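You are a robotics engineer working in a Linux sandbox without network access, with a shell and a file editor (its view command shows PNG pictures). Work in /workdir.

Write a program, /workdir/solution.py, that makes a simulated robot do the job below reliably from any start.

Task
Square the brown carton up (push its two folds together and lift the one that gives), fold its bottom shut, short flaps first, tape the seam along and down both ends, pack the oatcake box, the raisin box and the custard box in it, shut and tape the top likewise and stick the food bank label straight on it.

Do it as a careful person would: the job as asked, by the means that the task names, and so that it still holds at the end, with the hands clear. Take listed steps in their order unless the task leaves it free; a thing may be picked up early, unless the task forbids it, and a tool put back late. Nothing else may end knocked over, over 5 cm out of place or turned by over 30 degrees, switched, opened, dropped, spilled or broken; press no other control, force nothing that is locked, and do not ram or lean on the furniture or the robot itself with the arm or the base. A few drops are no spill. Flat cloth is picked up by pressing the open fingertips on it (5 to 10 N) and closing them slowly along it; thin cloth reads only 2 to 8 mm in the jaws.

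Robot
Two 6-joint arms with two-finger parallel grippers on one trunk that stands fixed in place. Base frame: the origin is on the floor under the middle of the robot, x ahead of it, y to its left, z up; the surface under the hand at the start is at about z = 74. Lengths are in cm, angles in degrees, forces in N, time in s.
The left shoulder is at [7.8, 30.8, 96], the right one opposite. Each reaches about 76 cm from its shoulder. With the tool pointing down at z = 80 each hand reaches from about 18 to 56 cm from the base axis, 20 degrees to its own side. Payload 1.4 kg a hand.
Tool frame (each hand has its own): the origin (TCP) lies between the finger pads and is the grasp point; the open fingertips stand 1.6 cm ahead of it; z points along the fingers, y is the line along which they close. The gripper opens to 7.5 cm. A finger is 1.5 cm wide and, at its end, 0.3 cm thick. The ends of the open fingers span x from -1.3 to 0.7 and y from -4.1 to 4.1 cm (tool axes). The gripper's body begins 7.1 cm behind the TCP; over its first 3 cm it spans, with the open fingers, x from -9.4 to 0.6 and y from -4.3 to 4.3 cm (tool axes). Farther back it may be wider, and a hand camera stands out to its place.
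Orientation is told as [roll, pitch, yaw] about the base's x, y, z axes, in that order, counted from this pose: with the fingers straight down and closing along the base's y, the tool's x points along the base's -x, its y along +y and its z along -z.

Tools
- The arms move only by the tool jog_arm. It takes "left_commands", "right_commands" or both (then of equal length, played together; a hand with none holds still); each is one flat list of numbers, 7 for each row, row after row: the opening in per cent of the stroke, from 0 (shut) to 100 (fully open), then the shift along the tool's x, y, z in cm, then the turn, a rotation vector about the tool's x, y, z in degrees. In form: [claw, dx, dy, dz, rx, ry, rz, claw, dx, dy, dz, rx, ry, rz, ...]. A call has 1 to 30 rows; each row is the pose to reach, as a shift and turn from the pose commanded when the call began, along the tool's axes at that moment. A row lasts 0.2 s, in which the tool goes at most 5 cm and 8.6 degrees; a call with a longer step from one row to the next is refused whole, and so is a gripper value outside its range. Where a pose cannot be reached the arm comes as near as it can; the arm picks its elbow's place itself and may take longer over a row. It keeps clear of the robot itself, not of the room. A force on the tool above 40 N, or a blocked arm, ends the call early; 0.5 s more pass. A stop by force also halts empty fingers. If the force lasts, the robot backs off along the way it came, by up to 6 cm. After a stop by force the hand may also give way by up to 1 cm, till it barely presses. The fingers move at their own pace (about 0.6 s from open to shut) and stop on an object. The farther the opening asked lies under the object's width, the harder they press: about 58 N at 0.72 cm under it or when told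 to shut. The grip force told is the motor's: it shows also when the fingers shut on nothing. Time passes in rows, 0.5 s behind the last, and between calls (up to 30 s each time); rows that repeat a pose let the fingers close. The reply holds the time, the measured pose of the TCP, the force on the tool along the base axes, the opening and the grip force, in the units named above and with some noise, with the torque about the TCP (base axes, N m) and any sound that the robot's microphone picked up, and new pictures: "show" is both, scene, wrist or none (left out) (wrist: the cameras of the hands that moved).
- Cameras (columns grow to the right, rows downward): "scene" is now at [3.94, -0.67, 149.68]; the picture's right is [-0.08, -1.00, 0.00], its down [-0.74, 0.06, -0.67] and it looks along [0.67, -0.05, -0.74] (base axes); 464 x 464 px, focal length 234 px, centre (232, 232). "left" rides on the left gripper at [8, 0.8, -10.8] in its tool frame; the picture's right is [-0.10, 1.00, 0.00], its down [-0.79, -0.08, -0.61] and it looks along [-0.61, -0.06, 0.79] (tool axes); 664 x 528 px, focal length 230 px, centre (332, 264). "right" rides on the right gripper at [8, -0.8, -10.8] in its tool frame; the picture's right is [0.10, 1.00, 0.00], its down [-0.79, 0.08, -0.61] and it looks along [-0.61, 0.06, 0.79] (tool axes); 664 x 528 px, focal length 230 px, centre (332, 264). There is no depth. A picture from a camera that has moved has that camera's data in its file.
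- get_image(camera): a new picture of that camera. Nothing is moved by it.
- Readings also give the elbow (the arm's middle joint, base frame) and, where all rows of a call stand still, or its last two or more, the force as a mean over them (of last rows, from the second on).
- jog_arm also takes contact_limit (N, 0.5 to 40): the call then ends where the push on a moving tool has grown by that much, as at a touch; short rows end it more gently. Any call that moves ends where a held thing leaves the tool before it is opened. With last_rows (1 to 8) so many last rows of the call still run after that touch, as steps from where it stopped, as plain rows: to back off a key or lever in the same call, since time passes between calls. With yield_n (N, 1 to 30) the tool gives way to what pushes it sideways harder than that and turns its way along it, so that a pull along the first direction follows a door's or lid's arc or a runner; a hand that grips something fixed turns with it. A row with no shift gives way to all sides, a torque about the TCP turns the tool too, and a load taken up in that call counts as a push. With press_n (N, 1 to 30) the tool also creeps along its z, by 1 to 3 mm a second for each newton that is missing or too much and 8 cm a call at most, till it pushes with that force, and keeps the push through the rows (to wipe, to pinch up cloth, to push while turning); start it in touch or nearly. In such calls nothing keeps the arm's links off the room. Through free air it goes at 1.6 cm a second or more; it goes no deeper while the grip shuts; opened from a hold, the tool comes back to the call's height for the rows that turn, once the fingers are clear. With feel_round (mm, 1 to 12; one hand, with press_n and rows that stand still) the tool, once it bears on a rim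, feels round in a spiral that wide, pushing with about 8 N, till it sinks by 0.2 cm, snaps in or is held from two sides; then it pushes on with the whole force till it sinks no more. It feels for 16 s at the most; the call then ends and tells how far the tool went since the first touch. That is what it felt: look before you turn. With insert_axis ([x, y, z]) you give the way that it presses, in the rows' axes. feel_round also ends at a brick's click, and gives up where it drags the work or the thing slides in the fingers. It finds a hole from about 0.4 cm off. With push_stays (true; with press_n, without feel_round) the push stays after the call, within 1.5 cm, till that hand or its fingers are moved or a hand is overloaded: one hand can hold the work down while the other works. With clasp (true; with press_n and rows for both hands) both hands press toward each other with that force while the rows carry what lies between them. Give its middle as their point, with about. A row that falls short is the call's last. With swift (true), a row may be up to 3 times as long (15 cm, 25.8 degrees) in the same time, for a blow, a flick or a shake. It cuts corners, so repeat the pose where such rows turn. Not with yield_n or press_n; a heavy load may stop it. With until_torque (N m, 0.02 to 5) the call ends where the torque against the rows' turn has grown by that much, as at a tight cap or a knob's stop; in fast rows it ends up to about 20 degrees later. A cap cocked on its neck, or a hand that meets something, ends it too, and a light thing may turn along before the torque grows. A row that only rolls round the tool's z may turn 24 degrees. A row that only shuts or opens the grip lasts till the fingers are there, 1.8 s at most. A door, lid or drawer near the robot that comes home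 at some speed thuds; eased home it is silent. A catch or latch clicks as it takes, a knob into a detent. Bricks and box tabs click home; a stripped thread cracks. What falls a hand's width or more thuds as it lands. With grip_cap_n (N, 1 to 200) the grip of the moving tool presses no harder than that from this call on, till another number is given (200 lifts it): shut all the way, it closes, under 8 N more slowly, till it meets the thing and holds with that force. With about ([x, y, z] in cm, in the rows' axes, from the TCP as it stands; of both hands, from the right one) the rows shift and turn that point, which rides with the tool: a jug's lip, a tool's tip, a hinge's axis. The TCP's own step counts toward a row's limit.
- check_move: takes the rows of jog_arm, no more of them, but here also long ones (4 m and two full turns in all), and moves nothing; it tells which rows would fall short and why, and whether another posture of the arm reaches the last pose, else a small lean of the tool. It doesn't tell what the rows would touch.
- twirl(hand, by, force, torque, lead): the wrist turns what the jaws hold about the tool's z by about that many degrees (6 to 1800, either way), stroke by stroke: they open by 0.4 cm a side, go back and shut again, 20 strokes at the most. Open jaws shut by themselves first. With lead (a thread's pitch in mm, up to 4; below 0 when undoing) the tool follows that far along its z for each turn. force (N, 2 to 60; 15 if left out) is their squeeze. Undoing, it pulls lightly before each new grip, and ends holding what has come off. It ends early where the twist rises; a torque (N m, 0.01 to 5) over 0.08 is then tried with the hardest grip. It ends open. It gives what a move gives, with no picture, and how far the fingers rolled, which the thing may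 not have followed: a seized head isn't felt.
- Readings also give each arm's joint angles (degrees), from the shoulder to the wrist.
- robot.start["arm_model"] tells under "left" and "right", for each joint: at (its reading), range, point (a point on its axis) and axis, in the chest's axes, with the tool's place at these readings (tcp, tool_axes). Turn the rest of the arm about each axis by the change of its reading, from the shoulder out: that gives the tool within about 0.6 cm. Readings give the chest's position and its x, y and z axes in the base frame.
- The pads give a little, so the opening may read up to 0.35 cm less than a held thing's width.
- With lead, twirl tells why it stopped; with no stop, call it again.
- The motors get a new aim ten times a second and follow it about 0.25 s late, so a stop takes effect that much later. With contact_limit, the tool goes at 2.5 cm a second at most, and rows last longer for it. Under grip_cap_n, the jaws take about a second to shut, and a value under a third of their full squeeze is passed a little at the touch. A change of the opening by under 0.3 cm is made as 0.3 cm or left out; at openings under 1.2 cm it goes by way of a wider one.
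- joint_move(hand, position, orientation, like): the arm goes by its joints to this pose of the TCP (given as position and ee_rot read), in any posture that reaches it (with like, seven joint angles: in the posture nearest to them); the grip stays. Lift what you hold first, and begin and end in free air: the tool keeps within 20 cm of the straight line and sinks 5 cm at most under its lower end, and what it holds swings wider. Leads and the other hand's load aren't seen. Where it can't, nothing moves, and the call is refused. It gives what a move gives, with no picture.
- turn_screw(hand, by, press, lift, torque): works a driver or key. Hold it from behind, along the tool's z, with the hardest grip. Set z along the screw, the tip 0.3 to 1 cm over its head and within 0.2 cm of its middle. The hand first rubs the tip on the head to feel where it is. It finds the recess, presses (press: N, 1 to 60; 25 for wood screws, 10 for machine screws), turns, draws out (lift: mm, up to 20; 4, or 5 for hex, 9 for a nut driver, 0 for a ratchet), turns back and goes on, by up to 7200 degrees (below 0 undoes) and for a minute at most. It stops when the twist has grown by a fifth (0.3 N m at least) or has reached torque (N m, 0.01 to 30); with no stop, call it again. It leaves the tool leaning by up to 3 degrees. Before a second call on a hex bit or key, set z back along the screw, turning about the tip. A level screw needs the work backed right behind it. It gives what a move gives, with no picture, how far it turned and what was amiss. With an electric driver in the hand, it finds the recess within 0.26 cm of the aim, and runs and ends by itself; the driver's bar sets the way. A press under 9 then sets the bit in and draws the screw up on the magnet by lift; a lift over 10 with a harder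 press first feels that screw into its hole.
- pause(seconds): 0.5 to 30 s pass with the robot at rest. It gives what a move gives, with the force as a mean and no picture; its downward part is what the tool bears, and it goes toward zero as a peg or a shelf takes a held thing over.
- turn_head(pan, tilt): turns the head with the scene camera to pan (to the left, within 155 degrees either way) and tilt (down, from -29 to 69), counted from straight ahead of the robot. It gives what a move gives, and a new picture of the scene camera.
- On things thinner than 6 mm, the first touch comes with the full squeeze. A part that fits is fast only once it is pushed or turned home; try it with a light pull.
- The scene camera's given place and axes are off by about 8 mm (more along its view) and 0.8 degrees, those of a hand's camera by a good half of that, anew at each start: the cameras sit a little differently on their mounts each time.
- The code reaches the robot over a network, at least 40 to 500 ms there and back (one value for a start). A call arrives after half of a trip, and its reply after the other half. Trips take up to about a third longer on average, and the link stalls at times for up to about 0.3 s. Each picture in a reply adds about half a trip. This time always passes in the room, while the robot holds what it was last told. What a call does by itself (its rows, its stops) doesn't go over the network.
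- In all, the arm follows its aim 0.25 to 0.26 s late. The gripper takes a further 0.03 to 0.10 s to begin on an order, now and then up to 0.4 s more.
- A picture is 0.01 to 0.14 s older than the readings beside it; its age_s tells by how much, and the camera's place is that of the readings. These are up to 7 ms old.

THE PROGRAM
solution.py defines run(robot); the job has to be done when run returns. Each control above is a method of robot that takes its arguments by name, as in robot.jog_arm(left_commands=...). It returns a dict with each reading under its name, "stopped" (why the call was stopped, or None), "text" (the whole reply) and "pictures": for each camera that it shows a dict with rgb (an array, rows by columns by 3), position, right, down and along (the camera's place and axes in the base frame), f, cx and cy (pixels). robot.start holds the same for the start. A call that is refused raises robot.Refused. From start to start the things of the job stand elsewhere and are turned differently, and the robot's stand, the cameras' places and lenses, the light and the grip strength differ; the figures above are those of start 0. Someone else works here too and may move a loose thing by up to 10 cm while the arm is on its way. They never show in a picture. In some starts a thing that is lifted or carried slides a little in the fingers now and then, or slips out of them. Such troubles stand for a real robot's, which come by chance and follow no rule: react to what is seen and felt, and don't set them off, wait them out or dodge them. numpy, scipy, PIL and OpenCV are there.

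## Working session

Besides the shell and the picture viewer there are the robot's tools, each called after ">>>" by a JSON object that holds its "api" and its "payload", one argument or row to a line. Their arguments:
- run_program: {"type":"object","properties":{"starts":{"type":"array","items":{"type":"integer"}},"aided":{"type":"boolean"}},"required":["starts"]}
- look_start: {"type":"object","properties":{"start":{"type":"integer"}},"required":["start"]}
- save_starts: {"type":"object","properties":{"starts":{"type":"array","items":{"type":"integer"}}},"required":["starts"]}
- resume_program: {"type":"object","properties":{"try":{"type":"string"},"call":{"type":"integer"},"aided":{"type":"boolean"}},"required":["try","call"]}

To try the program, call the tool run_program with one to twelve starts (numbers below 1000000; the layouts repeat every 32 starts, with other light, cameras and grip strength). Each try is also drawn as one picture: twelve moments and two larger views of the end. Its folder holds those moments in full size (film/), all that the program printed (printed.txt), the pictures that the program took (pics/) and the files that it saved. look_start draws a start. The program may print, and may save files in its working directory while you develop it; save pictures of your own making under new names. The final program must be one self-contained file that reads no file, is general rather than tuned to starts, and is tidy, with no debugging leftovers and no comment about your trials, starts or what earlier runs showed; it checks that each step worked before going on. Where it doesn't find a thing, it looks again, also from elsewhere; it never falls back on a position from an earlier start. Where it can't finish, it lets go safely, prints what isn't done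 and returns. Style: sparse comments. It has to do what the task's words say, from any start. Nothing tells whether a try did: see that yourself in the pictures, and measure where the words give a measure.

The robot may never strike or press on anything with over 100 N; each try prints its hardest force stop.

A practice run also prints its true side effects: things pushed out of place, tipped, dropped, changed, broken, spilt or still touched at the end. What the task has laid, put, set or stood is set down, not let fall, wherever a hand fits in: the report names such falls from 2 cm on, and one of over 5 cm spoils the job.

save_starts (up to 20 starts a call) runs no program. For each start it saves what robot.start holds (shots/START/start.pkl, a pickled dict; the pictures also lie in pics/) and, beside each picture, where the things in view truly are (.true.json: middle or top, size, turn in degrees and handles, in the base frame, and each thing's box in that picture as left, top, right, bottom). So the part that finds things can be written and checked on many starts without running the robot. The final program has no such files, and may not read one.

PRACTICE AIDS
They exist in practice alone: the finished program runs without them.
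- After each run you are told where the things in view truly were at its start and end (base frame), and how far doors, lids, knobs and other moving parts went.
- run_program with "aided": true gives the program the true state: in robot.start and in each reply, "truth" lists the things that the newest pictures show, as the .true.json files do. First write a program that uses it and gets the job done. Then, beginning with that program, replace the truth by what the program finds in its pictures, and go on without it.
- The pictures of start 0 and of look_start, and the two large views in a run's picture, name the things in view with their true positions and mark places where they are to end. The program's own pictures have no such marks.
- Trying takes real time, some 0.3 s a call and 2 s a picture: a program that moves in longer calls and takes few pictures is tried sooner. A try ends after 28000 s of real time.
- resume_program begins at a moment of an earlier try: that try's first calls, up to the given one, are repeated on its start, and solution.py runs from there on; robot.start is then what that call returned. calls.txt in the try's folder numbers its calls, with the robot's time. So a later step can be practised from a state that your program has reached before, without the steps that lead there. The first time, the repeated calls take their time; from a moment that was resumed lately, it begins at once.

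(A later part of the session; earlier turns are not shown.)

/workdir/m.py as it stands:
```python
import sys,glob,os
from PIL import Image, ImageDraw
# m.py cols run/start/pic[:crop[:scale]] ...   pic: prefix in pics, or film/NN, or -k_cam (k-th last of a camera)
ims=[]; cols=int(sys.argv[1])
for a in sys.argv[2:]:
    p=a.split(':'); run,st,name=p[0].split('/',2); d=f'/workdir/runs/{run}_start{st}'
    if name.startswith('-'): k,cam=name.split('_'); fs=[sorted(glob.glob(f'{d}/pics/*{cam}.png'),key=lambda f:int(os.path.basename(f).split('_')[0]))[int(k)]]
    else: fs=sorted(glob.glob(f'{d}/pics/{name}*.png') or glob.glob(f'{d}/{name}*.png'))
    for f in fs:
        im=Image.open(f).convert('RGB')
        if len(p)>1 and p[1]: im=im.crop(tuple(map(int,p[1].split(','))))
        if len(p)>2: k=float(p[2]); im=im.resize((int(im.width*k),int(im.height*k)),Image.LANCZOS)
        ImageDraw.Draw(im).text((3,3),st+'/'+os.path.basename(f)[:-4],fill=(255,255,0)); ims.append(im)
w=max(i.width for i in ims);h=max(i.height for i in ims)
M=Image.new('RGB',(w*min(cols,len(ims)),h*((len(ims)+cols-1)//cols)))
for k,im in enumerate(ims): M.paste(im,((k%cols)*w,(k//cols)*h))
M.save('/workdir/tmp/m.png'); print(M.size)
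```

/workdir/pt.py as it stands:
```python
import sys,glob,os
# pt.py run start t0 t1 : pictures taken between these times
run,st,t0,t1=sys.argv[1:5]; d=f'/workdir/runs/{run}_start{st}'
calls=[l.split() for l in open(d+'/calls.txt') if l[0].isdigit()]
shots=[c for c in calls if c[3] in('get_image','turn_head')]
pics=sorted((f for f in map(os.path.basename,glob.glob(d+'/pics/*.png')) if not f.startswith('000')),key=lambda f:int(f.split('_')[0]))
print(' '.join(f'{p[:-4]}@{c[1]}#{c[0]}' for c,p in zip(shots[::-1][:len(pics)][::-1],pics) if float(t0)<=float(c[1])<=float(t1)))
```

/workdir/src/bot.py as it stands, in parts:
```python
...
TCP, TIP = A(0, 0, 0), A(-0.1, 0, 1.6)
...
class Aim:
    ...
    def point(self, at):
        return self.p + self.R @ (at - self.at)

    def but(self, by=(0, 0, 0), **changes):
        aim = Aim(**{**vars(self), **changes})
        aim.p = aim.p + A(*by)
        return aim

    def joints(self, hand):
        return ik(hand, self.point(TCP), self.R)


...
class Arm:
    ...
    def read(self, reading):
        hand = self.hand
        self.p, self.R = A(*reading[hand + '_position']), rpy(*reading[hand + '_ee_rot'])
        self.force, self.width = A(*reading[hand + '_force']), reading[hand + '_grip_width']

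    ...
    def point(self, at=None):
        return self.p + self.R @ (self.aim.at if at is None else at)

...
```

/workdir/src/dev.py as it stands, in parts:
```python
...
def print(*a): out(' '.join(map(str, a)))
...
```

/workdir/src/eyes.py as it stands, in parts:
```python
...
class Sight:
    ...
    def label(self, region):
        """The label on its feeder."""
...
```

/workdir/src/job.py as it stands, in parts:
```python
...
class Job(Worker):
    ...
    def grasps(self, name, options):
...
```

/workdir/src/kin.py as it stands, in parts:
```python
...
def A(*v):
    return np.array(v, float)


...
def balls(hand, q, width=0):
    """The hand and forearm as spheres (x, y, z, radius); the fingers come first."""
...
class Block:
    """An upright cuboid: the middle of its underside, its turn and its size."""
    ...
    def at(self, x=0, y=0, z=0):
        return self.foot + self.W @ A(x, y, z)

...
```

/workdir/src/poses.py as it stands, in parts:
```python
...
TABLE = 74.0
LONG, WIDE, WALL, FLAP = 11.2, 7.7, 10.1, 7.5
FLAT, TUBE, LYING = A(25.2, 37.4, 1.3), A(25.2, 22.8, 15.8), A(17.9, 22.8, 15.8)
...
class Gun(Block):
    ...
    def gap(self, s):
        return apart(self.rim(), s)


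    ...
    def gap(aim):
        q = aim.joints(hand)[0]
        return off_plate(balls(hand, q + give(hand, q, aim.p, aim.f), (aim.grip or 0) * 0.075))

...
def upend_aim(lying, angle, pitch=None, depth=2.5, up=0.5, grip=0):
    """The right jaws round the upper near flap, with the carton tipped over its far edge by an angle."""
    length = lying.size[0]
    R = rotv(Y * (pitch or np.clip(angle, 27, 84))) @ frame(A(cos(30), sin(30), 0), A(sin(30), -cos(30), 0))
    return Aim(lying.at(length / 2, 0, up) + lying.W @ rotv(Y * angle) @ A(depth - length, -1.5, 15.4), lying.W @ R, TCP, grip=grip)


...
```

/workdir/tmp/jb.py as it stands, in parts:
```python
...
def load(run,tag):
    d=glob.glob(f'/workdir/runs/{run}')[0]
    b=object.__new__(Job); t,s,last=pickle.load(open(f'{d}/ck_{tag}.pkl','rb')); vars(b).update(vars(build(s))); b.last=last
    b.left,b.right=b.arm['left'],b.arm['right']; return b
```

>>> {"api": "resume_program", "payload": {
  "try": "108_start21",
  "call": 49,
  "aided": true
}}

```text
start 21: the program ran to its end; ended at 132 s after 39 calls; force stops 0; side effects: wj carton right bottom is still touched; wj carton front bottom is still touched; picture: runs/110_start21/film.png
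truly, at the start (base frame, cm): brown carton middle [45.4, -4.2, 74.2], turned -64.0 degrees; oatcake box middle [40.3, 24.4, 76.0], turned 80.0 degrees; brown carton inside top [41.4, -6.2, 81.8], turned -64.0 degrees; raisin box middle [49.9, 17.3, 75.8], turned -104.0 degrees; custard box middle [58.7, 22.5, 76.1], turned -95.0 degrees; food bank label middle [71.2, 16.1, 81.5], turned -119.0 degrees; brown carton left bottom flap middle [36.2, -4.8, 74.8], turned to 0.0 degrees (shut 90.0, open 0.0); brown carton front bottom flap middle [37.4, -8.1, 74.2], turned to 0.0 degrees (shut 90.0, open 0.0); brown carton left wall middle [43.9, -1.1, 74.8], turned to 2.0 degrees (shut 90.0, open 0.0); brown carton back bottom flap middle [43.9, -21.6, 75.1], turned to 0.0 degrees (shut 90.0, open 0.0); brown carton back wall middle [51.9, -17.8, 75.1], turned to 178.0 degrees (shut 90.0, open 0.0); brown carton left top flap middle [51.5, 2.6, 74.8], turned to 0.0 degrees (shut 90.0, open 0.0); brown carton front top flap middle [53.4, -0.4, 74.2], turned to 0.0 degrees (shut 90.0, open 0.0); brown carton back top flap middle [59.9, -13.9, 75.1], turned to 0.0 degrees (shut 90.0, open 0.0); red tape gun middle [52.1, -43.5, 76.9], turned 14.0 degrees
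truly, at the end (base frame, cm): brown carton middle [49.3, -6.5, 74.2], turned -94.0 degrees; oatcake box middle [37.4, 52.0, 76.0], turned 93.0 degrees; brown carton inside top [44.9, -6.1, 81.9], turned -94.0 degrees; raisin box middle [37.6, 37.9, 75.8], turned -86.0 degrees; custard box middle [46.1, 52.8, 76.1], turned -87.0 degrees; food bank label middle [71.2, 16.1, 81.5], turned -119.0 degrees; brown carton front bottom flap middle [40.4, -5.8, 74.2], turned to -0.8 degrees (shut 90.0, open 0.0); brown carton right bottom flap middle [39.6, -21.8, 80.0], turned to 3.6 degrees (shut 90.0, open 0.0); brown carton back bottom flap middle [39.7, -15.9, 85.7], turned to -0.5 degrees (shut 90.0, open 0.0); brown carton left bottom flap middle [41.3, 0.2, 80.1], turned to 0.2 degrees (shut 90.0, open 0.0); brown carton right wall middle [48.1, -22.6, 79.8], turned to 47.3 degrees (shut 90.0, open 0.0); brown carton back wall middle [48.6, -16.6, 85.6], turned to 132.7 degrees (shut 90.0, open 0.0); brown carton left wall middle [49.8, -0.4, 80.0], turned to 47.3 degrees (shut 90.0, open 0.0); brown carton back top flap middle [57.4, -17.3, 85.6], turned to 0.0 degrees (shut 90.0, open 0.0); brown carton front top flap middle [58.1, -7.1, 74.2], turned to 0.3 degrees (shut 90.0, open 0.0); brown carton left top flap middle [58.3, -1.1, 80.0], turned to 0.0 degrees (shut 90.0, open 0.0)
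truly, parts that move: brown carton left bottom flap turns from 90 (shut) to 0 (open) degrees: 0 at the start, 0 to 0.2 on the way, 0.2 at the end; brown carton front bottom flap turns from 90 (shut) to 0 (open) degrees: 0 at the start, -0.8 to 0 on the way, -0.8 at the end; brown carton left wall turns from 90 (shut) to 0 (open) degrees: 2 at the start, 2 to 47.3 on the way, 47.3 at the end; brown carton back bottom flap turns from 90 (shut) to 0 (open) degrees: 0 at the start, -0.5 to 0 on the way, -0.5 at the end; brown carton back wall turns from 90 (shut) to 0 (open) degrees: 178 at the start, 132.7 to 178 on the way, 132.7 at the end; brown carton left top flap turns from 90 (shut) to 0 (open) degrees: 0 at the start, 0 to 0 on the way, 0 at the end; brown carton front top flap turns from 90 (shut) to 0 (open) degrees: 0 at the start, 0 to 0.3 on the way, 0.3 at the end; brown carton back top flap turns from 90 (shut) to 0 (open) degrees: 0 at the start, 0 to 0 on the way, 0 at the end
[pin t112] 0.60 0.22 Le[-0.4 0.1 -0.3] Re[0.2 0. 1. ] lw=2
[pinned t114] [3.  -0.1 -20. ] Le[-0.6 0.2 -0.4] Re[0.2 0. 1. ] lw=2
[under t118] -0.85 0.44 brown carton [-1.7 -2.9 18.1] [-0.6 -6.2 2.2] Le[-0.6 0.2 -0.4] Re[0. -1.2 -0.1] lw=2
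[raised t121] 0 brown carton [-3.2 -3. 19.8] [-3.1 2.2 1.2] Le[-0.6 0.2 -0.4] Re[-0.5 1.1 0.4] lw=6
[raised t122] 3 brown carton [-2.3 -2.1 18.5] [1.9 -5. -5.2] Le[-0.6 0.2 -0.4] Re[-0.7 1.3 0. ] lw=7
[raised t123] 6 brown carton [-2.5 -2.4 19.7] [2.8 -4.8 -3.6] Le[-0.6 0.2 -0.4] Re[-0.8 1.3 -0.1] lw=10
[raised t125] 10 brown carton [-2.7 -1.1 19.2] [0.6 -3. -2.6] Le[-0.6 0.2 -0.4] Re[-0.9 1.3 0. ] lw=14
[raised t126] 14 brown carton [-2.6 -3.4 18.8] [1. -3.9 -3.4] Le[-0.6 0.2 -0.4] Re[-1.  1.2 -0.1] lw=16
[raised t128] 20 brown carton [-3.1 -2.5 19.5] [1. -3.2 -3.1] Le[-0.6 0.2 -0.4] Re[-1.  1.1 -0.2] lw=22 rbf=2
[raised t130] 30 bro[49.3, -6.5, 74.2] y-94 t0 [-2.1 -1.8 18.8] [1.8 -3.3 -2.4] Le[-0.6 0.2 -0.4] Re[-1.  1.5 -0.1] lw=32 rbf=2
[raised t131] 45 bro[49.3, -6.5, 74.2] y-94 t0 [-1.6 -3. 18.2] [-1.4 -2.7 -2.8] Le[-0.6 0.2 -0.4] Re[-1.  1.6 0. ] lw=47 rbf=4
```

```bash
cd /workdir && cat tmp/jb.py tmp/base.py; python3 pt.py 108 2 185 215; python3 pt.py 108 25 222 250; awk '/bent t230/,/== upend/' runs/108_start25/full.txt | cut -c1-140; tail -8 runs/108_start2/full.txt | cut -c1-140
```

```text
exec(open('/workdir/tmp/base.py').read())
os.chdir('/workdir/tmp')
exec(open('/workdir/src/dev.py').read()); exec(open('/workdir/src/job.py').read()); print=_print
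def load(run,tag):
    d=glob.glob(f'/workdir/runs/{run}')[0]
    b=object.__new__(Job); t,s,last=pickle.load(open(f'{d}/ck_{tag}.pkl','rb')); vars(b).update(vars(build(s))); b.last=last
    b.left,b.right=b.arm['left'],b.arm['right']; return b
import sys
exec(''.join(open(f'/workdir/src/{f}.py').read() for f in ['kin','bot','poses','eyes']))
np.set_printoptions(precision=1, suppress=True, linewidth=200)
import json,glob,pickle,os
from PIL import Image
def pic(run,name):
    f=sorted(glob.glob(f'/workdir/runs/{run}*/pics/{name}*.png'))[0] if not str(run).startswith('shots') else f'/workdir/{run}/pics/000_{name}.png'
    d=json.load(open(f[:-4]+'.json')); d['rgb']=np.array(Image.open(f).convert('RGB')); return d
def save(ims,cols=2,f='/workdir/tmp/m.png'):
    ims=[np.uint8(np.clip(i if i.ndim==3 else np.dstack([i*255]*3),0,255)) for i in ims]
    h=max(i.shape[0] for i in ims); w=max(i.shape[1] for i in ims); M=np.zeros((h*((len(ims)+cols-1)//cols),w*cols,3),np.uint8)
    for k,i in enumerate(ims): M[k//cols*h:k//cols*h+i.shape[0],k%cols*w:k%cols*w+i.shape[1]]=i
    Image.fromarray(M).save(f)
122_scene@190.8#103 127_scene@203.0#107 129_scene@210.8#109
134_scene@224.3#109 139_scene@242.7#113
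[bent t230] 135 Le[-0.5 -0.1 -0.7] Re[-0.5 0.9 0.3] lw=135
square_up: lost sight of the carton
[survey t255] gun[33.7 -46.5]25 fee[63.7 0.3]-1 oat[26.8 50. ]84 cus[35.5 51.5]87 rai[45.9 54.5]-1 
[carton t255] [47.1 9.3] -27.00 h15.8 a90 fit0.99 
== square 255.2
[survey t255] gun[33.7 -46.5]25 fee[63.7 0.3]-1 oat[26.8 50.1]84 cus[35.5 51.5]87 rai[45.9 54.5]0 
[carton t255] [47.1 9.2] -27.00 h15.8 a90 fit0.99 
[unmoved t262] carton [0. 0.] -0.40 0.99 Le[0.1 -0.1 0.3] Re[-0.2 -0.2 -0.2] lw=92
[clasp t270] -0.07 Le[-0.  0.2 0.1] Re[-0. -0.3 -0.2] 
[swung t274] Le[0.4 -0.1 0.2] Re[-0.4 0.2 -0.4] lw=85
[survey t282] gun[33.7 -46.5]25 fee[63.7 0.3]-1 oat[26.9 50.1]83 cus[35.4 51.4]87 rai[45.9 54.5]-1 
[carton t282] [43.2 -3.4] -2.30 h15.8 a90 fit0.98 
[unmoved t289] carton [0.1 0.2] 0.00 0.99 Re[-0.  0. -0.2] lw=86
[pinched t297] 0.31 Re[0.2 -0. -0.1] bbf=-8 ftf=5 lw=85
[stood t303] Re[-0.2 -0.3 -0.1] lw=85
[carried t305] Re[-0.1 -0. -0.2] bbf=-2 lw=85
[survey t315] gun[33.7 -46.6]25 fee[63.7 0.3]-1 oat[26.9 50. ]84 cus[35.4 51.5]87 rai[45.9 54.5]-1 lw=85
[carton t315] [39.8 0.1] -0.80 h25.2 a-1 fit0.99 lw=85
== upend 315.3
[raised t191] Le[-0.1 -0.4 -0.5] Re[-2.  1.3 0.1] fbf=-2 lw=62
square_up: lost sight of the carton
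[survey t203] gun[34.4 -52.9]10 fee[62.5 -0.1]1 cus[28.6 45.4]-3 oat[31.3 37. ]-4 rai[41.9 45.9]-5 
[carton t203] [42.7 2.7] 7.50 h15.8 a27 fit0.99 
[unmoved t211] carton [-3.6 -1.7] 1.50 0.95 Le[-0.3 -0. -0.2] Re[-0.1 0.  0. ] lw=27
square_up: the carton has moved
TROUBLE square the carton has moved 215.3
END square 215.3
```

```bash
cd /workdir && python3 m.py 4 108/2/122:120,90,400,320:1.75 108/2/129:120,90,400,320:1.75 108/25/134:120,90,400,320:1.75 108/25/139:120,90,400,320:1.75
```

```text
(1960, 402)
```

View /workdir/tmp/m.png

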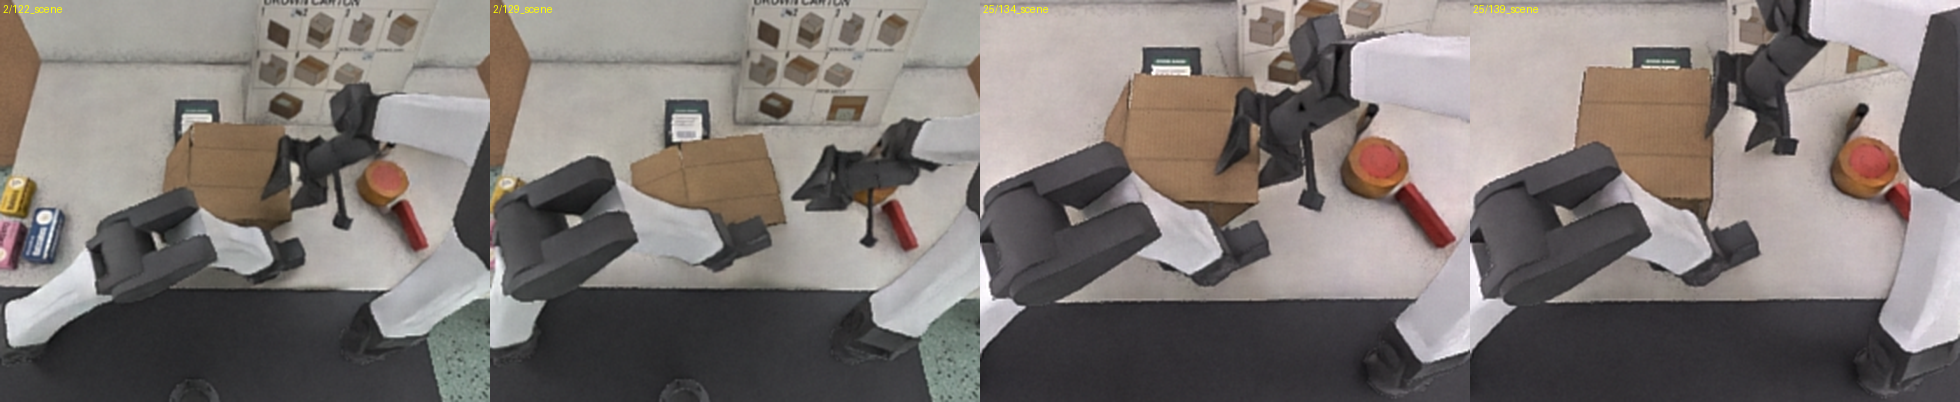

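```bash
cd /workdir && (echo 29; awk '/== square/,/fold_short/' runs/108_start29/full.txt; echo 31; awk '/== square/,/t300/' runs/108_start31/full.txt | head -32;  echo 30; awk '/== tape2/,/END/' runs/108_start30/full.txt; echo 21; grep -B9 -A9 "did not stand" runs/108_start21/full.txt) | grep -v survey | cut -c1-130
```

```text
29
== square 163.6
[carton t164] [44.3 -2.5] -1.40 h15.8 a85 fit0.99 
[unmoved t171] carton [0. 0.9] 1.10 0.99 Re[-0.2 -0. -0.1] lw=81
  ! t176 stopped in row 8 (right hand): the held thing left the tool; the commanded pose is now the measured one
[pinched t180] 0.30 Re[0.3 0. 0.6] bbf=-10 ftf=5 lw=80
[stood t186] Re[0.1 -0.2 -0.2] bbf=-2 lw=80
[carried t188] Re[-0.  0. -0.1] bbf=-2 lw=80
[carton t198] [42.5 -11.9] -22.90 h25.2 a-23 fit0.94 
== upend 197.9
[carton t198] [42.4 -12. ] -21.80 h25.2 a-22 fit0.94 
[unmoved t204] carton [0. 0.1] 0.00 0.94 Le[-0.2 0.1 -0.2] Re[0. 0.1 0. ] lw=80
[clasp t211] -0.32 Le[0.2 -0.1 0.4] Re[0.1 0. 0.1] lbf=8 lw=81 rbf=6
[swung t216] Le[-0.4 -1.7 0.7] Re[-0.4 1.7 0.9] lw=57
[carton t240] [41.3 0.2] 12.40 h25.2 a12 fit0.92 lw=66
[unmoved t245] carton [1.3 0.3] 5.60 0.87 Le[-0.1 -0.1 -0.1] Re[-0.1 0.1 -0. ] lw=66
[clasp t252] -1.37 Le[0.7 -0.8 0.8] Re[-0.5 1.1 0.3] lw=62 rbf=6
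fold_short: the fingers did not meet the walls
31
== square 185.6
[carton t186] [52.2 -19. ] -1.90 h15.8 a88 fit0.98 
[unmoved t192] carton [-0.1 0. ] 0.70 0.99 Re[0. 0. 0.] lw=88
[pinched t198] 0.30 Re[0.6 -0.  1. ] bbf=-10 ftf=5 lw=86
[stood t204] Re[-0.2 -0. -0.2] lw=84
[carried t208] Re[0. -0. -0.1] bbf=-2 lw=84
[carton t218] [42.4 -4.5] -7.10 h25.2 a-7 fit0.98 
== upend 217.9
[carton t218] [42.4 -4.5] -7.50 h25.2 a-8 fit0.98 
[unmoved t224] carton [0.1 0. ] 0.40 0.98 Le[0. -0.1 0.3] Re[-0.1 0.1 -0.1] lw=84
[clasp t229] -0.63 Le[0.1 -0.5 0.3] Re[-0.1 0.1 0.1] lbf=11 lw=84 rbf=5
[swung t232] Le[-0.4 -1.7 0.6] Re[-0.2 1.2 0.7] fbf=-2 lbf=7 lw=55
[carton t239] [44. -0.4] 12.70 h25.2 a13 fit0.90 
[unmoved t244] carton [0. 0.] 0.00 0.90 Le[-0.1 0. -0. ] Re[-0. -0.1 0.2] lw=67
[clasp t249] -0.90 Le[0.4 -0.6 0.5] Re[-0.2 0.5 0. ] lbf=8 lw=70 rbf=7
[swung t251] Le[0.1 -1.7 1. ] Re[-0.2 1.4 0.6] fbf=-2 lbf=6 lw=54 rbf=2
[carton t258] [43.6 0.2] 11.60 h25.2 a12 fit0.90 
[unmoved t263] carton [0. -0.2] -1.10 0.90 Le[-0. -0. -0.2] Re[0. -0.1 0. ] lw=65
[clasp t267] -0.82 Le[0.1 -0.6 0.5] Re[-0.1 0.4 0.2] lbf=8 lw=72 rbf=6
[swung t270] Le[0. -1.6 1.2] Re[-0.1 1.5 0.6] fbf=-2 lbf=6 lw=54 rbf=3
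[carton t277] [44.3 -0.4] 10.10 h25.2 a10 fit0.89 
[unmoved t282] carton [0. 0.2] 1.10 0.90 Le[-0.2 -0. -0.2] Re[0.1 0.1 0.2] lw=65
[clasp t287] -0.96 Le[0.5 -0.8 0.8] Re[-0.  0.5 0.2] lbf=7 lw=71 rbf=6
[swung t290] Le[0.3 -1.6 1.2] Re[0. 1.4 0.5] fbf=-2 lbf=6 lw=54 rbf=3
[carton t297] [43.7 0.1] 10.50 h25.2 a10 fit0.90 
30
== tape2 558.9
[carton t559] [40.7 -1. ] 0.70 h18.0 a1 fit1.00 
[carton t559] [40.7 -1. ] 0.70 h18.0 a1 fit1.00 
[unmoved t564] carton [0.1 0. ] 0.00 1.00 Le[-0.2 -0.1 -0.1] Re[-0.1 0.1 -0.2] lw=91
[clasp t566] -0.23 Le[-0.1 0.1 0.1] Re[0. -0. -0.] lw=91
[toppled t572] Le[0.4 0.1 0.2] Re[0.1 0.2 0.3] lw=91
[carton t578] [44.7 -0.9] 0.40 h15.8 a0 fit1.00 
== topple 578.3
[carton t578] [44.7 -0.9] 0.70 h15.8 a1 fit1.00 
[unmoved t585] carton [-0.1 0. ] 0.40 1.00 Re[0.1 -0.  0.2] lw=91
[pinched t591] 0.31 Re[0.2 -0.  0.1] btf=-2 lw=91
[stood t596] Re[-0.4 -0.1 0.1] btf=3 lw=91
[carried t597] Re[-0.2 -0. -0.2] lw=91
[carton t606] [42.7 -0.3] 0.70 h15.8 a1 fit0.99 
stand_up: the carton did not stand up
[carton t606] [42.7 -0.3] 0.70 h15.8 a1 fit0.99 
[unmoved t613] carton [0. -0.1] -1.40 0.99 Re[0.1 -0.1 -0.1] lw=91
[pinched t622] 0.00 Re[0.1 0.1 -0. ] lw=91
stand_up: missed the flap
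[carton t631] [37.1 -0.8] 3.70 h15.8 a4 fit1.00 
[unmoved t637] carton [-0.1 0. ] -0.70 0.99 Re[0. -0.1 0. ] lw=91
[pinched t646] 0.31 Re[0.3 0.1 0.1] btf=-2 lw=91
[stood t651] Re[-0.3 -0.2 0.2] btf=3 lw=91
[carried t652] Re[0. -0. -0.5] btf=2 lw=91
[carton t661] [42.9 -0.4] 0.70 h15.8 a1 fit0.99 
stand_up: the carton did not stand up
TROUBLE upright the carton did not stand up 661.4
END upright 661.4
21
== topple 631.0
[carton t631] [45.8 -0.8] 2.20 h15.8 a2 fit1.00 
[unmoved t638] carton [-0.1 -0.2] 0.40 1.00 Re[0.1 0.1 0.1] lbf=92 lw=87
[pinched t645] 0.31 Re[0.3 -0.  0.6] btf=-3 lbf=92 lw=87
[stood t650] Re[-0.1 -0.3 -0.1] lbf=91 lw=87
[carried t652] Re[0.1 -0.3 -0.7] lbf=91 lw=87
[carton t661] [43.1 -1.7] 1.90 h15.8 a2 fit0.99 
stand_up: the carton did not stand up
[carton t661] [42. -1.8] 2.60 h18.1 a3 fit0.99 
== upright 661.0
[carton t661] [42. -1.8] 2.60 h18.1 a3 fit0.99 
[unmoved t667] oat[37.4, 52.0, 76.0] y93 t0 [-0.6 -0.3] -2.40 Le[0. -0.1 0.3] 
[box t674] oat[37.2, 52.0, 76.0] y93 t0 5.57 Le[0.1 -0.1 -0.1] 
[unmoved t683] carton [0.4 0.1] 1.10 0.99 Le[0.1 -0. -0. ] lbf=91 lw=87 rbf=92
[pack t686] oat[41.7, -0.5, 87.4] y-85 t6 Le[-0.1 0.1 0.1] lbf=91 lw=87 rbf=92
```

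```bash
cd /workdir && cat > tmp/a.py <<'E'
exec(open('/workdir/tmp/jb.py').read())
for spotx in (36,39,41.6):
  for size,H in ((TUBE,25.2),(LYING,18.1)):
    spot=Block((spotx,-1,TABLE),0,A(15.8,22.8,H))
    goal = Block(spot.at(-size[0] / 2 - WIDE), 0, size)
    for a in (upend_aim(goal, 90, up=0.3,grip=50), upend_aim(goal, 90, 70, -2.5, grip=70), upend_aim(goal, 90, 55, -3.5, grip=70).but((-2, -5, 0)), upend_aim(goal, 90, 60, -5, grip=70), upend_aim(goal, 90, 50, -6, grip=70).but((-2,-3,0))):
        q,m=a.joints('right'); s=balls('right',q,a.grip*.075)
        g=[spot.gap(s[i:i+1]) for i in range(len(s))]
        print(spotx,H,q,round(m,1),'gap',round(min(g),1),np.argmin(g), a.point(TIP))
E
python3 tmp/a.py; python3 pt.py 108 30 575 665; python3 pt.py 108 21 630 662
```

```text
36 25.2 [ 32.7  29.   72.   57.2  68.2 -54.6] 18.3 gap -2.7 0 [43.8 -1.6 95.7]
36 25.2 [ 35.8  18.5  78.6  49.7  76.6 -55.6] 22.9 gap 0.8 0 [ 44.2  -1.6 100.9]
36 25.2 [ 34.6  -1.2 105.7  31.2  82.6 -62. ] 46.0 gap 1.3 0 [ 42.5  -6.6 102.1]
36 25.2 [ 38.1  12.   85.4  41.8  82.8 -57.4] 28.0 gap 2.9 0 [ 44.4  -1.6 103.5]
36 25.2 [ 38.7  -1.4 103.1  29.9  87.6 -61.4] 43.5 gap 3.6 0 [ 42.6  -4.6 104.7]
36 18.1 [ 32.7  30.5  86.3  41.3  68.2 -54.6] 28.8 gap -2.7 1 [43.8 -1.6 88.4]
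36 18.1 [ 35.8  19.   94.6  33.2  76.6 -55.6] 35.8 gap 0.6 0 [44.2 -1.6 93.6]
36 18.1 [ 34.6   1.4 120.   14.3  82.6 -62. ] 55.0 gap 1.1 0 [42.5 -6.6 94.8]
36 18.1 [ 38.1  12.5 101.4  25.2  82.8 -57.4] 41.9 gap 2.7 0 [44.4 -1.6 96.2]
36 18.1 [ 38.7   0.4 118.1  13.1  87.6 -61.4] 56.6 gap 3.4 0 [42.6 -4.6 97.4]
39 25.2 [ 30.6  36.2  60.6  62.1  67.4 -56.7] 11.5 gap -2.7 0 [46.8 -1.6 95.7]
39 25.2 [ 33.4  24.8  69.8  52.7  75.2 -57.7] 17.0 gap 0.8 0 [ 47.2  -1.6 100.9]
39 25.2 [ 31.8   4.3 100.   31.7  80.6 -64.1] 40.6 gap 1.3 0 [ 45.5  -6.6 102.1]
39 25.2 [ 35.4  17.7  78.1  43.6  81.  -59.4] 22.6 gap 2.9 0 [ 47.4  -1.6 103.5]
39 25.2 [ 35.6   3.9  97.7  30.2  85.3 -63.4] 38.5 gap 3.6 0 [ 45.6  -4.6 104.7]
39 18.1 [ 30.6  36.6  76.6  45.7  67.4 -56.7] 21.5 gap -2.7 1 [46.8 -1.6 88.4]
39 18.1 [ 33.4  24.5  86.8  36.   75.2 -57.7] 29.2 gap 0.6 0 [47.2 -1.6 93.6]
39 18.1 [ 31.8   6.8 114.1  15.1  80.6 -64.1] 53.9 gap 1.1 0 [45.5 -6.6 94.8]
39 18.1 [ 35.4  17.7  94.6  27.   81.  -59.4] 35.8 gap 2.7 0 [47.4 -1.6 96.2]
39 18.1 [ 35.6   5.5 112.6  13.6  85.3 -63.4] 52.9 gap 3.4 0 [45.6 -4.6 97.4]
41.6 25.2 [ 29.   43.9  47.5  68.1  66.8 -58.3] 5.5 gap -2.7 0 [49.4 -1.6 95.7]
41.6 25.2 [ 31.5  30.9  60.6  56.2  74.3 -59.3] 11.5 gap 0.8 0 [ 49.8  -1.6 100.9]
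41.6 25.2 [ 29.6   9.3  94.4  32.6  79.1 -65.7] 35.6 gap 1.3 0 [ 48.1  -6.6 102.1]
41.6 25.2 [ 33.4  23.   70.8  45.9  79.7 -61. ] 17.6 gap 2.9 0 [ 50.   -1.6 103.5]
41.6 25.2 [ 33.2   8.6  92.4  30.9  83.5 -65. ] 33.8 gap 3.6 0 [ 48.2  -4.6 104.7]
41.6 18.1 [ 29.   42.5  66.6  50.4  66.8 -58.3] 15.0 gap -2.7 1 [49.4 -1.6 88.4]
41.6 18.1 [ 31.5  29.7  79.1  38.9  74.3 -59.3] 23.3 gap 0.6 0 [49.8 -1.6 93.6]
41.6 18.1 [ 29.6  11.5 108.5  16.2  79.1 -65.7] 48.8 gap 1.1 0 [48.1 -6.6 94.8]
41.6 18.1 [ 33.4  22.5  88.1  29.1  79.7 -61. ] 30.2 gap 2.7 0 [50.  -1.6 96.2]
41.6 18.1 [ 33.2  10.1 107.3  14.4  83.5 -65. ] 47.6 gap 3.4 0 [48.2 -4.6 97.4]
349_scene@578.4#320 350_scene@578.9#321 352_scene@585.1#323 361_scene@606.6#332 362_scene@607.1#333 364_scene@613.4#335 370_scene@631.3#341 372_scene@637.5#343 381_scene@661.5#352 382_scene@662.1#353 383_scene@665.0#354
358_scene@631.3#327 359_scene@631.9#328 361_scene@638.5#330 370_scene@661.3#339
```

```bash
cd /workdir && python3 m.py 5 108/30/349:170,100,300,260:3 108/30/361:170,100,300,260:3 108/30/370:170,100,300,260:3 108/21/358:170,100,300,260:3 108/21/370:170,100,300,260:3
```

```text
(1950, 480)
```

View /workdir/tmp/m.png

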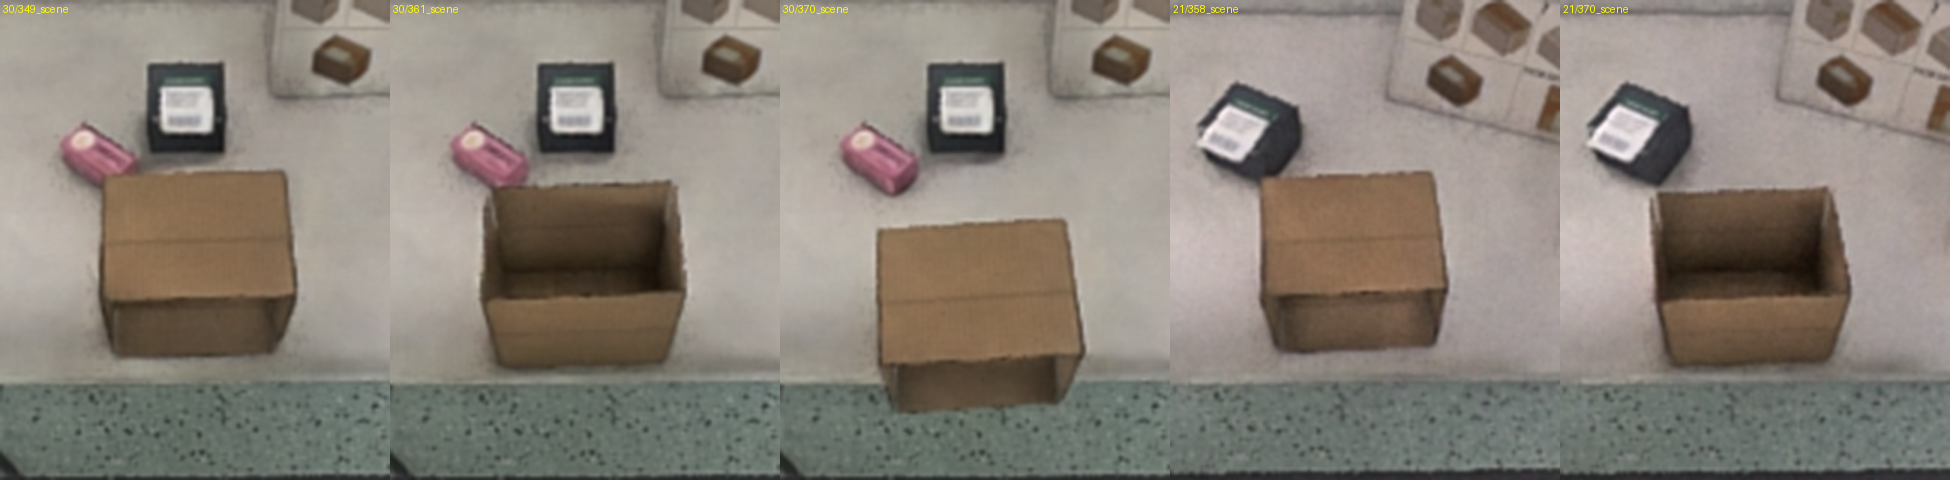

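```bash
cd /workdir && (echo 25; awk '/== pack2/,/END/' runs/108_start25/full.txt | head -8; echo 18; cat runs/108_start18/full.txt;  echo 8; awk '/== tape4/,/END/' runs/108_start8/full.txt| grep -v survey; echo 21; awk '/== long2/,/== tape3/' runs/108_start21/full.txt | grep -vE "survey|rip")  | cut -c1-140; python3 pt.py 108 25 860 880;  python3 pt.py 108 8 1000 1130; python3 pt.py 108 18 0 60
```

```text
25
== pack2 870.1
[survey t876] fee[63.4 0.2]-1 cus[35.4 51.4]87 gun[33.7 -47.8]26 
[carton t876] [40.2 -1.8] -1.90 h18.1 a-2 fit0.99 
[unmoved t880] cus[35.7, 51.4, 76.1] y-94 t0 [-0.9 0.8] 23.50 Le[0. 0.1 0.1] 
pack: the custard box has moved
[survey t886] fee[63.4 0.3]-2 cus[35.4 51.5]87 gun[33.7 -47.8]26 
[carton t886] [40.2 -1.9] -2.30 h18.1 a-2 fit0.99 
[unmoved t890] cus[35.7, 51.4, 76.1] y-94 t0 [-0.9 0.7] 25.50 Le[0.1 0.1 -0.1] 
18
[survey t4] oat[26.7 14.4]82 rai[38.7 6. ]85 cus[47.9 7.8]-84 gun[33.7 -59.5]26 fee[61.  7.5]33 
[carton t4] [38.1 -23.3] -6.40 h1.3 a-6 fit1.00 
== begin 4.1
[survey t4] oat[26.8 14.5]83 rai[38.7 6.1]84 cus[47.9 7.8]-84 gun[33.7 -59.5]25 fee[61.  7.5]33 
[carton t4] [38.1 -23.3] -6.40 h1.3 a-6 fit1.00 
[unmoved t9] oat[27.0, 14.4, 76.0] y83 t0 [-0.3 0.2] 0.40 Le[-0.1 -0.1 -0. ] lw=2
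[box t16] oat[26.6, 14.4, 76.0] y83 t0 5.59 Le[-0.1 0. -0.2] lw=2
  ! t18 stopped in row 3 (left hand): the held thing left the tool; the commanded pose is now the measured one
clear_table: an arm was stopped
[survey t28] rai[38.7 6. ]84 cus[47.9 7.8]-90 gun[33.8 -59.5]26 fee[61.  7.4]33 oat[26.2 14.7]82 
[carton t28] [38.1 -23.3] -6.40 h1.3 a-6 fit1.00 
[unmoved t33] oat[26.4, 14.6, 76.0] y83 t0 [-0.3 0.2] 0.60 Le[-0.1 -0.1 0.1] lw=2
[box t38] oat[26.2, 14.6, 76.0] y84 t0 5.59 Le[0.1 0.1 -0.1] lw=2
  ! t40 stopped in row 3 (left hand): the held thing left the tool; the commanded pose is now the measured one
clear_table: an arm was stopped
[survey t49] rai[38.7 6. ]85 cus[47.9 7.8]-83 gun[33.8 -59.5]26 fee[61.  7.4]32 oat[26.1 14.6]82 
[carton t49] [38.2 -23.3] -6.40 h1.3 a-6 fit1.00 
[unmoved t54] oat[22.3, 7.0, 76.0] y81 t0 [-4.4 -6.8] -2.40 Le[-0.2 -0.1 -0. ] lw=2
clear_table: the oatcake box has moved
TROUBLE clear the oatcake box has moved 55.9
END clear 55.9
8
== tape4 1012.2
[carton t1012] [39.9 -1.1] 0.70 h10.9 a1 fit0.99 
[unmoved t1018] carton [0. 0.] 0.00 0.99 Le[-0.2 -0.2 0.3] Re[-0.  0.3 0.3] lw=87
[carton t1031] [33.5 -1.3] 0.00 h10.9 a0 fit0.99 
[unmoved t1036] label [-1.1 -0.2] -1.00 Re[-0.2 0.2 -0.2] lw=87
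[pinch t1041] right 55 foo[62.5, 8.8, 81.5] y-76 t0 Re[-0.1 -0.2 -0.9] lw=87
[unmoved t1050] carton [0.2 -0.1] 0.70 0.98 Re[0.1 0.1 0. ] lw=87
[over t1050] foo[62.5, 8.8, 81.5] y-76 t0 0.00 None None Re[0.1 0.1 0. ] lw=87
stick_label: the label is not in the hand
[carton t1055] [33.5 -1.3] 0.00 h10.9 a0 fit0.99 
[unmoved t1061] label [-1.1 -0.3] -1.50 Re[0.2 0.1 0.2] lw=87
[pinch t1067] right 55 foo[62.5, 8.8, 81.5] y-76 t0 Re[-0. -0.2 -1. ] lw=87
[unmoved t1075] carton [0.2 -0.1] 0.70 0.98 Re[0. -0. 0.] lw=87
[over t1075] foo[62.5, 8.8, 81.5] y-76 t0 0.00 None None Re[0. -0. 0.] lw=87
stick_label: the label is not in the hand
[carton t1080] [33.5 -1.3] 0.00 h10.9 a0 fit0.99 
[unmoved t1086] label [-1.1 -0.1] -0.50 Re[-0.3 0.1 0.2] lw=87
[pinch t1092] right 55 foo[62.6, 8.8, 82.2] y-76 t0 Re[0.3 -0.1 -0.5] lw=87
[unmoved t1101] carton [0.2 -0.1] 0.70 0.99 Re[0.1 -0.  0.1] lw=87
[over t1101] foo[31.1, -3.2, 92.1] y1 t48 0.00 [0. 1.3 0. ] -2.83 Re[0.1 -0.  0.1] lw=87
[laid t1107] foo[36.3, 0.2, 85.5] y1 t1 Re[0.2 0.1 0.8] lw=87
== label 1124.9
[carton t1130] [33.5 -1.4] 0.00 h10.9 a0 fit0.99 
[unmoved t1136] carton [-0.1 0. ] 0.40 0.99 Le[-0.4 -0.1 -0.3] Re[-0.1 0.  0. ] lw=87
[carton t1147] [39.5 -1.3] 0.00 h10.9 a0 fit0.99 
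[done t1147] foo[42.4, -0.1, 84.6] y1 t0 0.00 [3.1 1.1 10.8] 0.52 
[unmoved t1152] carton [0.2 0.1] 0.40 0.99 Le[-0.4 -0.3 0.2] lw=87
== smooth 1170.2
[unmoved t1178] tape gun [-0.  0.2] 0.40 Re[0.1 0.2 0.1] 
== stow 1189.6
END stow 1189.6
21
== long2 899.3
[carton t899] [41. -1.8] 3.70 h15.1 a4 fit0.99 
[unmoved t906] carton [0.1 -0.1] -0.70 0.99 Le[0.1 -0.2 0.2] btf=52 ftf=53 ltf=89 lw=87 rtf=94
[held t911] Le[-0.6 0.1 -0.3] ftf=82 lw=87 rtf=94
[unmoved t916] tape gun [-0.1 -0.8] -1.50 Le[-0.5 0.1 -0.3] Re[0.2 0.1 -0. ] ftf=82 rtf=94
[gun t922] 2.18 Le[-0.5 0.1 -0.3] Re[0.1 -0.1 0.3] ftf=82 lw=87 rtf=94
[gunup t924] red[52.6, -44.2, 86.1] y37 t1 [48. -50.5 85.8] Le[-0.5 0.1 -0.3] Re[0.2 0.1 -0.3] ftf=82 lw=87 rtf=94
[roller t936] [-2. -1.2 0. ] Le[-0.6 0.1 -0.3] Re[-0.1 0.2 -0.2] ftf=82 lw=87 rtf=94
[roll t938] -14.70 -5.60 0 0 [-0.3 -14.5 -5.5] Le[-0.5 0.1 -0.3] Re[0.2 0.2 0.1] ftf=82 lw=87 rtf=94
[roll t943] -10.90 -5.60 0 0 [-0.5 -12.  -5.7] Le[-0.5 0.1 -0.3] Re[-0. -1.1 -0.1] ftf=82 lw=87 rtf=94
[roll t945] -12.00 -5.60 6.50 0 [-0.2 -11.2 -5.2] Le[-0.6 -0.2 -0.2] Re[0.1 0.8 0.4] ftf=83 lw=87 rtf=94
[roll t947] -12.00 0.00 6.50 0 [-0.2 -11.2  0. ] Le[-0.6 -0.2 -0.2] Re[0.2 0.8 0. ] ftf=83 lw=87 rtf=94
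[roll t948] -12.00 0.80 2.50 0 [0.3 -11.1  1.3] Le[-0.5 0.1 -0.2] Re[0.7 0.9 0.5] ftf=82 lw=87 rtf=94
[roll t949] -12.00 1.40 2.50 0 [0.1 -11.2  1.8] Le[-0.5 0.1 -0.2] Re[0.5 0.9 0.4] ftf=82 lw=87 rtf=94
[roll t950] -12.00 2.00 2.50 0 [0.1 -11.1  2.3] Le[-0.5 0.1 -0.2] Re[0.5 1. 0.3] ftf=82 lw=87 rtf=94
[roll t951] -12.00 2.60 2.50 0 [0.3 -9.3 3.4] Le[-0.5 0.1 -0.2] Re[0.6 2.8 0.8] ftf=83 lw=87 rtf=94
[roll t953] -9.20 3.10 0 -2 [-0.7 -9.  2.8] Le[-0.5 0.1 -0.3] Re[-0.3 0.2 -0.3] ftf=82 lw=87 rtf=94
[roll t954] -9.60 2.70 0 -7.50 [-1.3 -9.8 1.9] Le[-0.5 0.1 -0.3] Re[-0.9 -0.2 -0.8] lw=87 rtf=94
[roll t955] -9.60 1.80 0 -7.50 [-0.8 -9.5 1.9] Le[-0.5 0.1 -0.3] Re[-0.3 0.1 0. ] lw=87 rtf=94
[roll t960] 2.40 2.10 0.90 -7.50 [-0.4 2.8 1.9] Le[-0.5 0.1 -0.3] Re[-0.2 0.4 -0.2] lw=87 rtf=94
  ! t964 heard: snap
  ! t971 heard: thud
  ! t971 stopped in row 30 (right hand): the held thing left the tool; the commanded pose is now the measured one
tape_end: an arm was stopped on its way
[unmoved t985] tape gun [0.9 -0.9] -1.40 Re[-0.  0.1 0.4] lw=87
[carton t1001] [41.2 -1.8] 3.40 h15.1 a3 fit0.99 
[unmoved t1007] carton [0. 0.1] 0.40 0.99 Le[-0.2 0.3 -0.6] lw=87 rtf=94
[held t1014] Le[-1.2 1.1 -0.3] lw=87 rtf=94
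[unmoved t1018] tape gun [0.1 -0.9] -1.30 Le[-1.2 1.2 -0.3] Re[0.1 -0.1 0.1] lw=87 rtf=94
[gun t1026] 2.18 Le[-1.2 1.2 -0.3] Re[-0. -0.3 0.2] lw=87 rtf=94
[gunup t1028] red[59.8, -42.3, 85.8] y47 t1 [56.2 -49.5 85.6] Le[-1.2 1.2 -0.3] Re[-0.1 -0.2 -0.5] lw=87 rtf=94
[roller t1039] [-2.1 -1.5 0. ] Le[-1.2 1.2 -0.3] Re[0.2 0.1 0.3] lw=87 rtf=94
[roll t1042] -14.70 -5.60 0 0 [-0.2 -14.2 -5.3] Le[-1.2 1.2 -0.3] Re[0. 0.5 0.3] lw=87 rtf=94
[roll t1047] -10.90 -5.60 0 0 [-0.2 -12.3 -5.6] Le[-1.2 1.2 -0.3] Re[0.1 -1.4 0. ] lw=87 rtf=94
[roll t1048] -12.30 -5.60 6.50 0 [0.1 -11.5 -5.4] Le[-1.3 0.8 -0.2] Re[0.3 0.8 0.2] lw=87 rtf=94
[roll t1051] -12.30 -0.30 6.50 0 [0.2 -11.5 -0.4] Le[-1.3 0.8 -0.2] Re[0.4 0.9 -0. ] lw=87 rtf=94
[roll t1052] -12.30 0.50 2.50 0 [0.3 -11.7  0.9] Le[-1.3 1. -0.3] Re[0.5 0.7 0.4] lw=87 rtf=94
[roll t1053] -12.30 1.10 2.50 0 [1. -10.1  2. ] Le[-1.3 1. -0.3] Re[1.1 2.3 1. ] lw=87 rtf=94
[roll t1055] -9.50 1.70 0 -2 [0. -8.7 2. ] Le[-1.2 1.1 -0.3] Re[0.2 0.8 0.3] lw=87 rtf=94
[roll t1056] -9.90 1.90 0 -7.50 [-0.1 -9.2 1.9] Le[-1.2 1.1 -0.3] Re[0.1 0.7 -0. ] lw=87 rtf=94
[roll t1057] -9.90 1.80 0 -7.50 [-0. -9.2 1.9] Le[-1.2 1.1 -0.3] Re[0.1 0.8 0.1] lw=87 rtf=94
[roll t1061] 2.10 2.10 0.90 -7.50 [-0.4 2.5 1.9] Le[-1.2 1. -0.3] Re[-0.2 0.4 -0.2] lw=87 rtf=94
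  ! t1065 heard: snap
[gundown t1072] red[59.7, -42.4, 85.8] y48 t1 [56.3 -49.6 85.5] 2.18 Le[-1.2 1. -0.3] Re[-0. -0.3 0.4] lw=87 rtf=94
[carton t1095] [41.2 -1.9] 4.10 h10.9 a4 fit0.99 
[taped t1095] 1.00 6.20 
== tape3 1094.8
441_left@870.6#404 443_scene@876.2#406
619_right@1007.3#586 622_scene@1012.3#588 623_scene@1012.7#589 625_scene@1018.1#591 633_scene@1031.0#599 635_right@1036.3#601 645_scene@1050.3#611 648_scene@1055.4#614 650_right@1060.7#616 661_scene@1075.2#627 664_scene@1080.3#630 666_right@1085.7#632 678_scene@1101.0#644 689_scene@1129.5#655
002_scene@4.1#2 003_scene@4.3#3 004_scene@4.5#4 005_scene@4.9#5 008_left@9.2#8 025_scene@28.5#21 028_left@32.8#24 042_scene@49.3#35 045_left@53.6#38 048_scene@56.1#40 049_scene@59.0#41
```

```bash
cd /workdir && grep "survey t103" runs/108_start8/full.txt; ls runs/108_start25/pics | tail -12; grep -hE "unmoved.*label|pinch t" runs/10[0-8]_*/full.txt runs/09*/full.txt | cut -c1-110 | tail -20; cat > tmp/a.py <<'E'
exec(open('/workdir/tmp/jb.py').read())
b=load('108_start18','begin')
options = [(shift, pitch, side, turn) for turn in (0, 180) for shift in (0, 2, -2) for pitch in range(-50, 51, 10) for side in (0, 8, -8, 16, -16, 24, -24)]
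print(b.grasps('oatcake box',options)[:6])
b=load('108_start8','tape4'); print(b.label.foot,b.label.yaw)
E
python3 tmp/a.py; python3 m.py 3 108/25/-1_left 108/8/635 108/18/008
```

```text
[survey t1031] fee[63.9 9.1]13 gun[36.3 -45. ]27 
449_scene.json
449_scene.png
452_left.json
452_left.png
455_scene.json
455_scene.png
458_left.json
458_left.png
460_scene.json
460_scene.png
461_scene.json
461_scene.png
[unmoved t1200] label [0.4 -0.2] 0.50 Le[0. -0.2 0.2] 
[pinch t1209] left 55 foo[64.3, -5.0, 82.9] y-90 t7 Le[0.4 -0.  0.8] 
[unmoved t1379] label [-0.7 -0.3] 1.50 Le[-0.4 0.6 -0.1] lw=87 rtf=93
[pinch t1385] left 55 foo[71.5, 16.0, 82.6] y-119 t0 Le[0.4 0. 0.6] rtf=93
[unmoved t1036] label [-1.1 -0.2] -1.00 Re[-0.2 0.2 -0.2] lw=87
[pinch t1041] right 55 foo[62.5, 8.8, 81.5] y-76 t0 Re[-0.1 -0.2 -0.9] lw=87
[unmoved t1061] label [-1.1 -0.3] -1.50 Re[0.2 0.1 0.2] lw=87
[pinch t1067] right 55 foo[62.5, 8.8, 81.5] y-76 t0 Re[-0. -0.2 -1. ] lw=87
[unmoved t1086] label [-1.1 -0.1] -0.50 Re[-0.3 0.1 0.2] lw=87
[pinch t1092] right 55 foo[62.6, 8.8, 82.2] y-76 t0 Re[0.3 -0.1 -0.5] lw=87
[unmoved t1170] label [1.8 -0.1] -1.50 Re[-0.3 0.1 0.3] lw=88
[pinch t1176] right 55 foo[76.4, -2.8, 82.6] y-64 t0 Re[0.4 0.2 0.6] lw=88
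[(0, 0, 0, 0), (0, 0, 0, 180), (0, -10, 0, 180), (0, 10, 0, 0), (0, 10, 0, 180), (-2, 0, 0, 0)]
[62.6  8.8 74. ] 13.0
(1992, 528)
```

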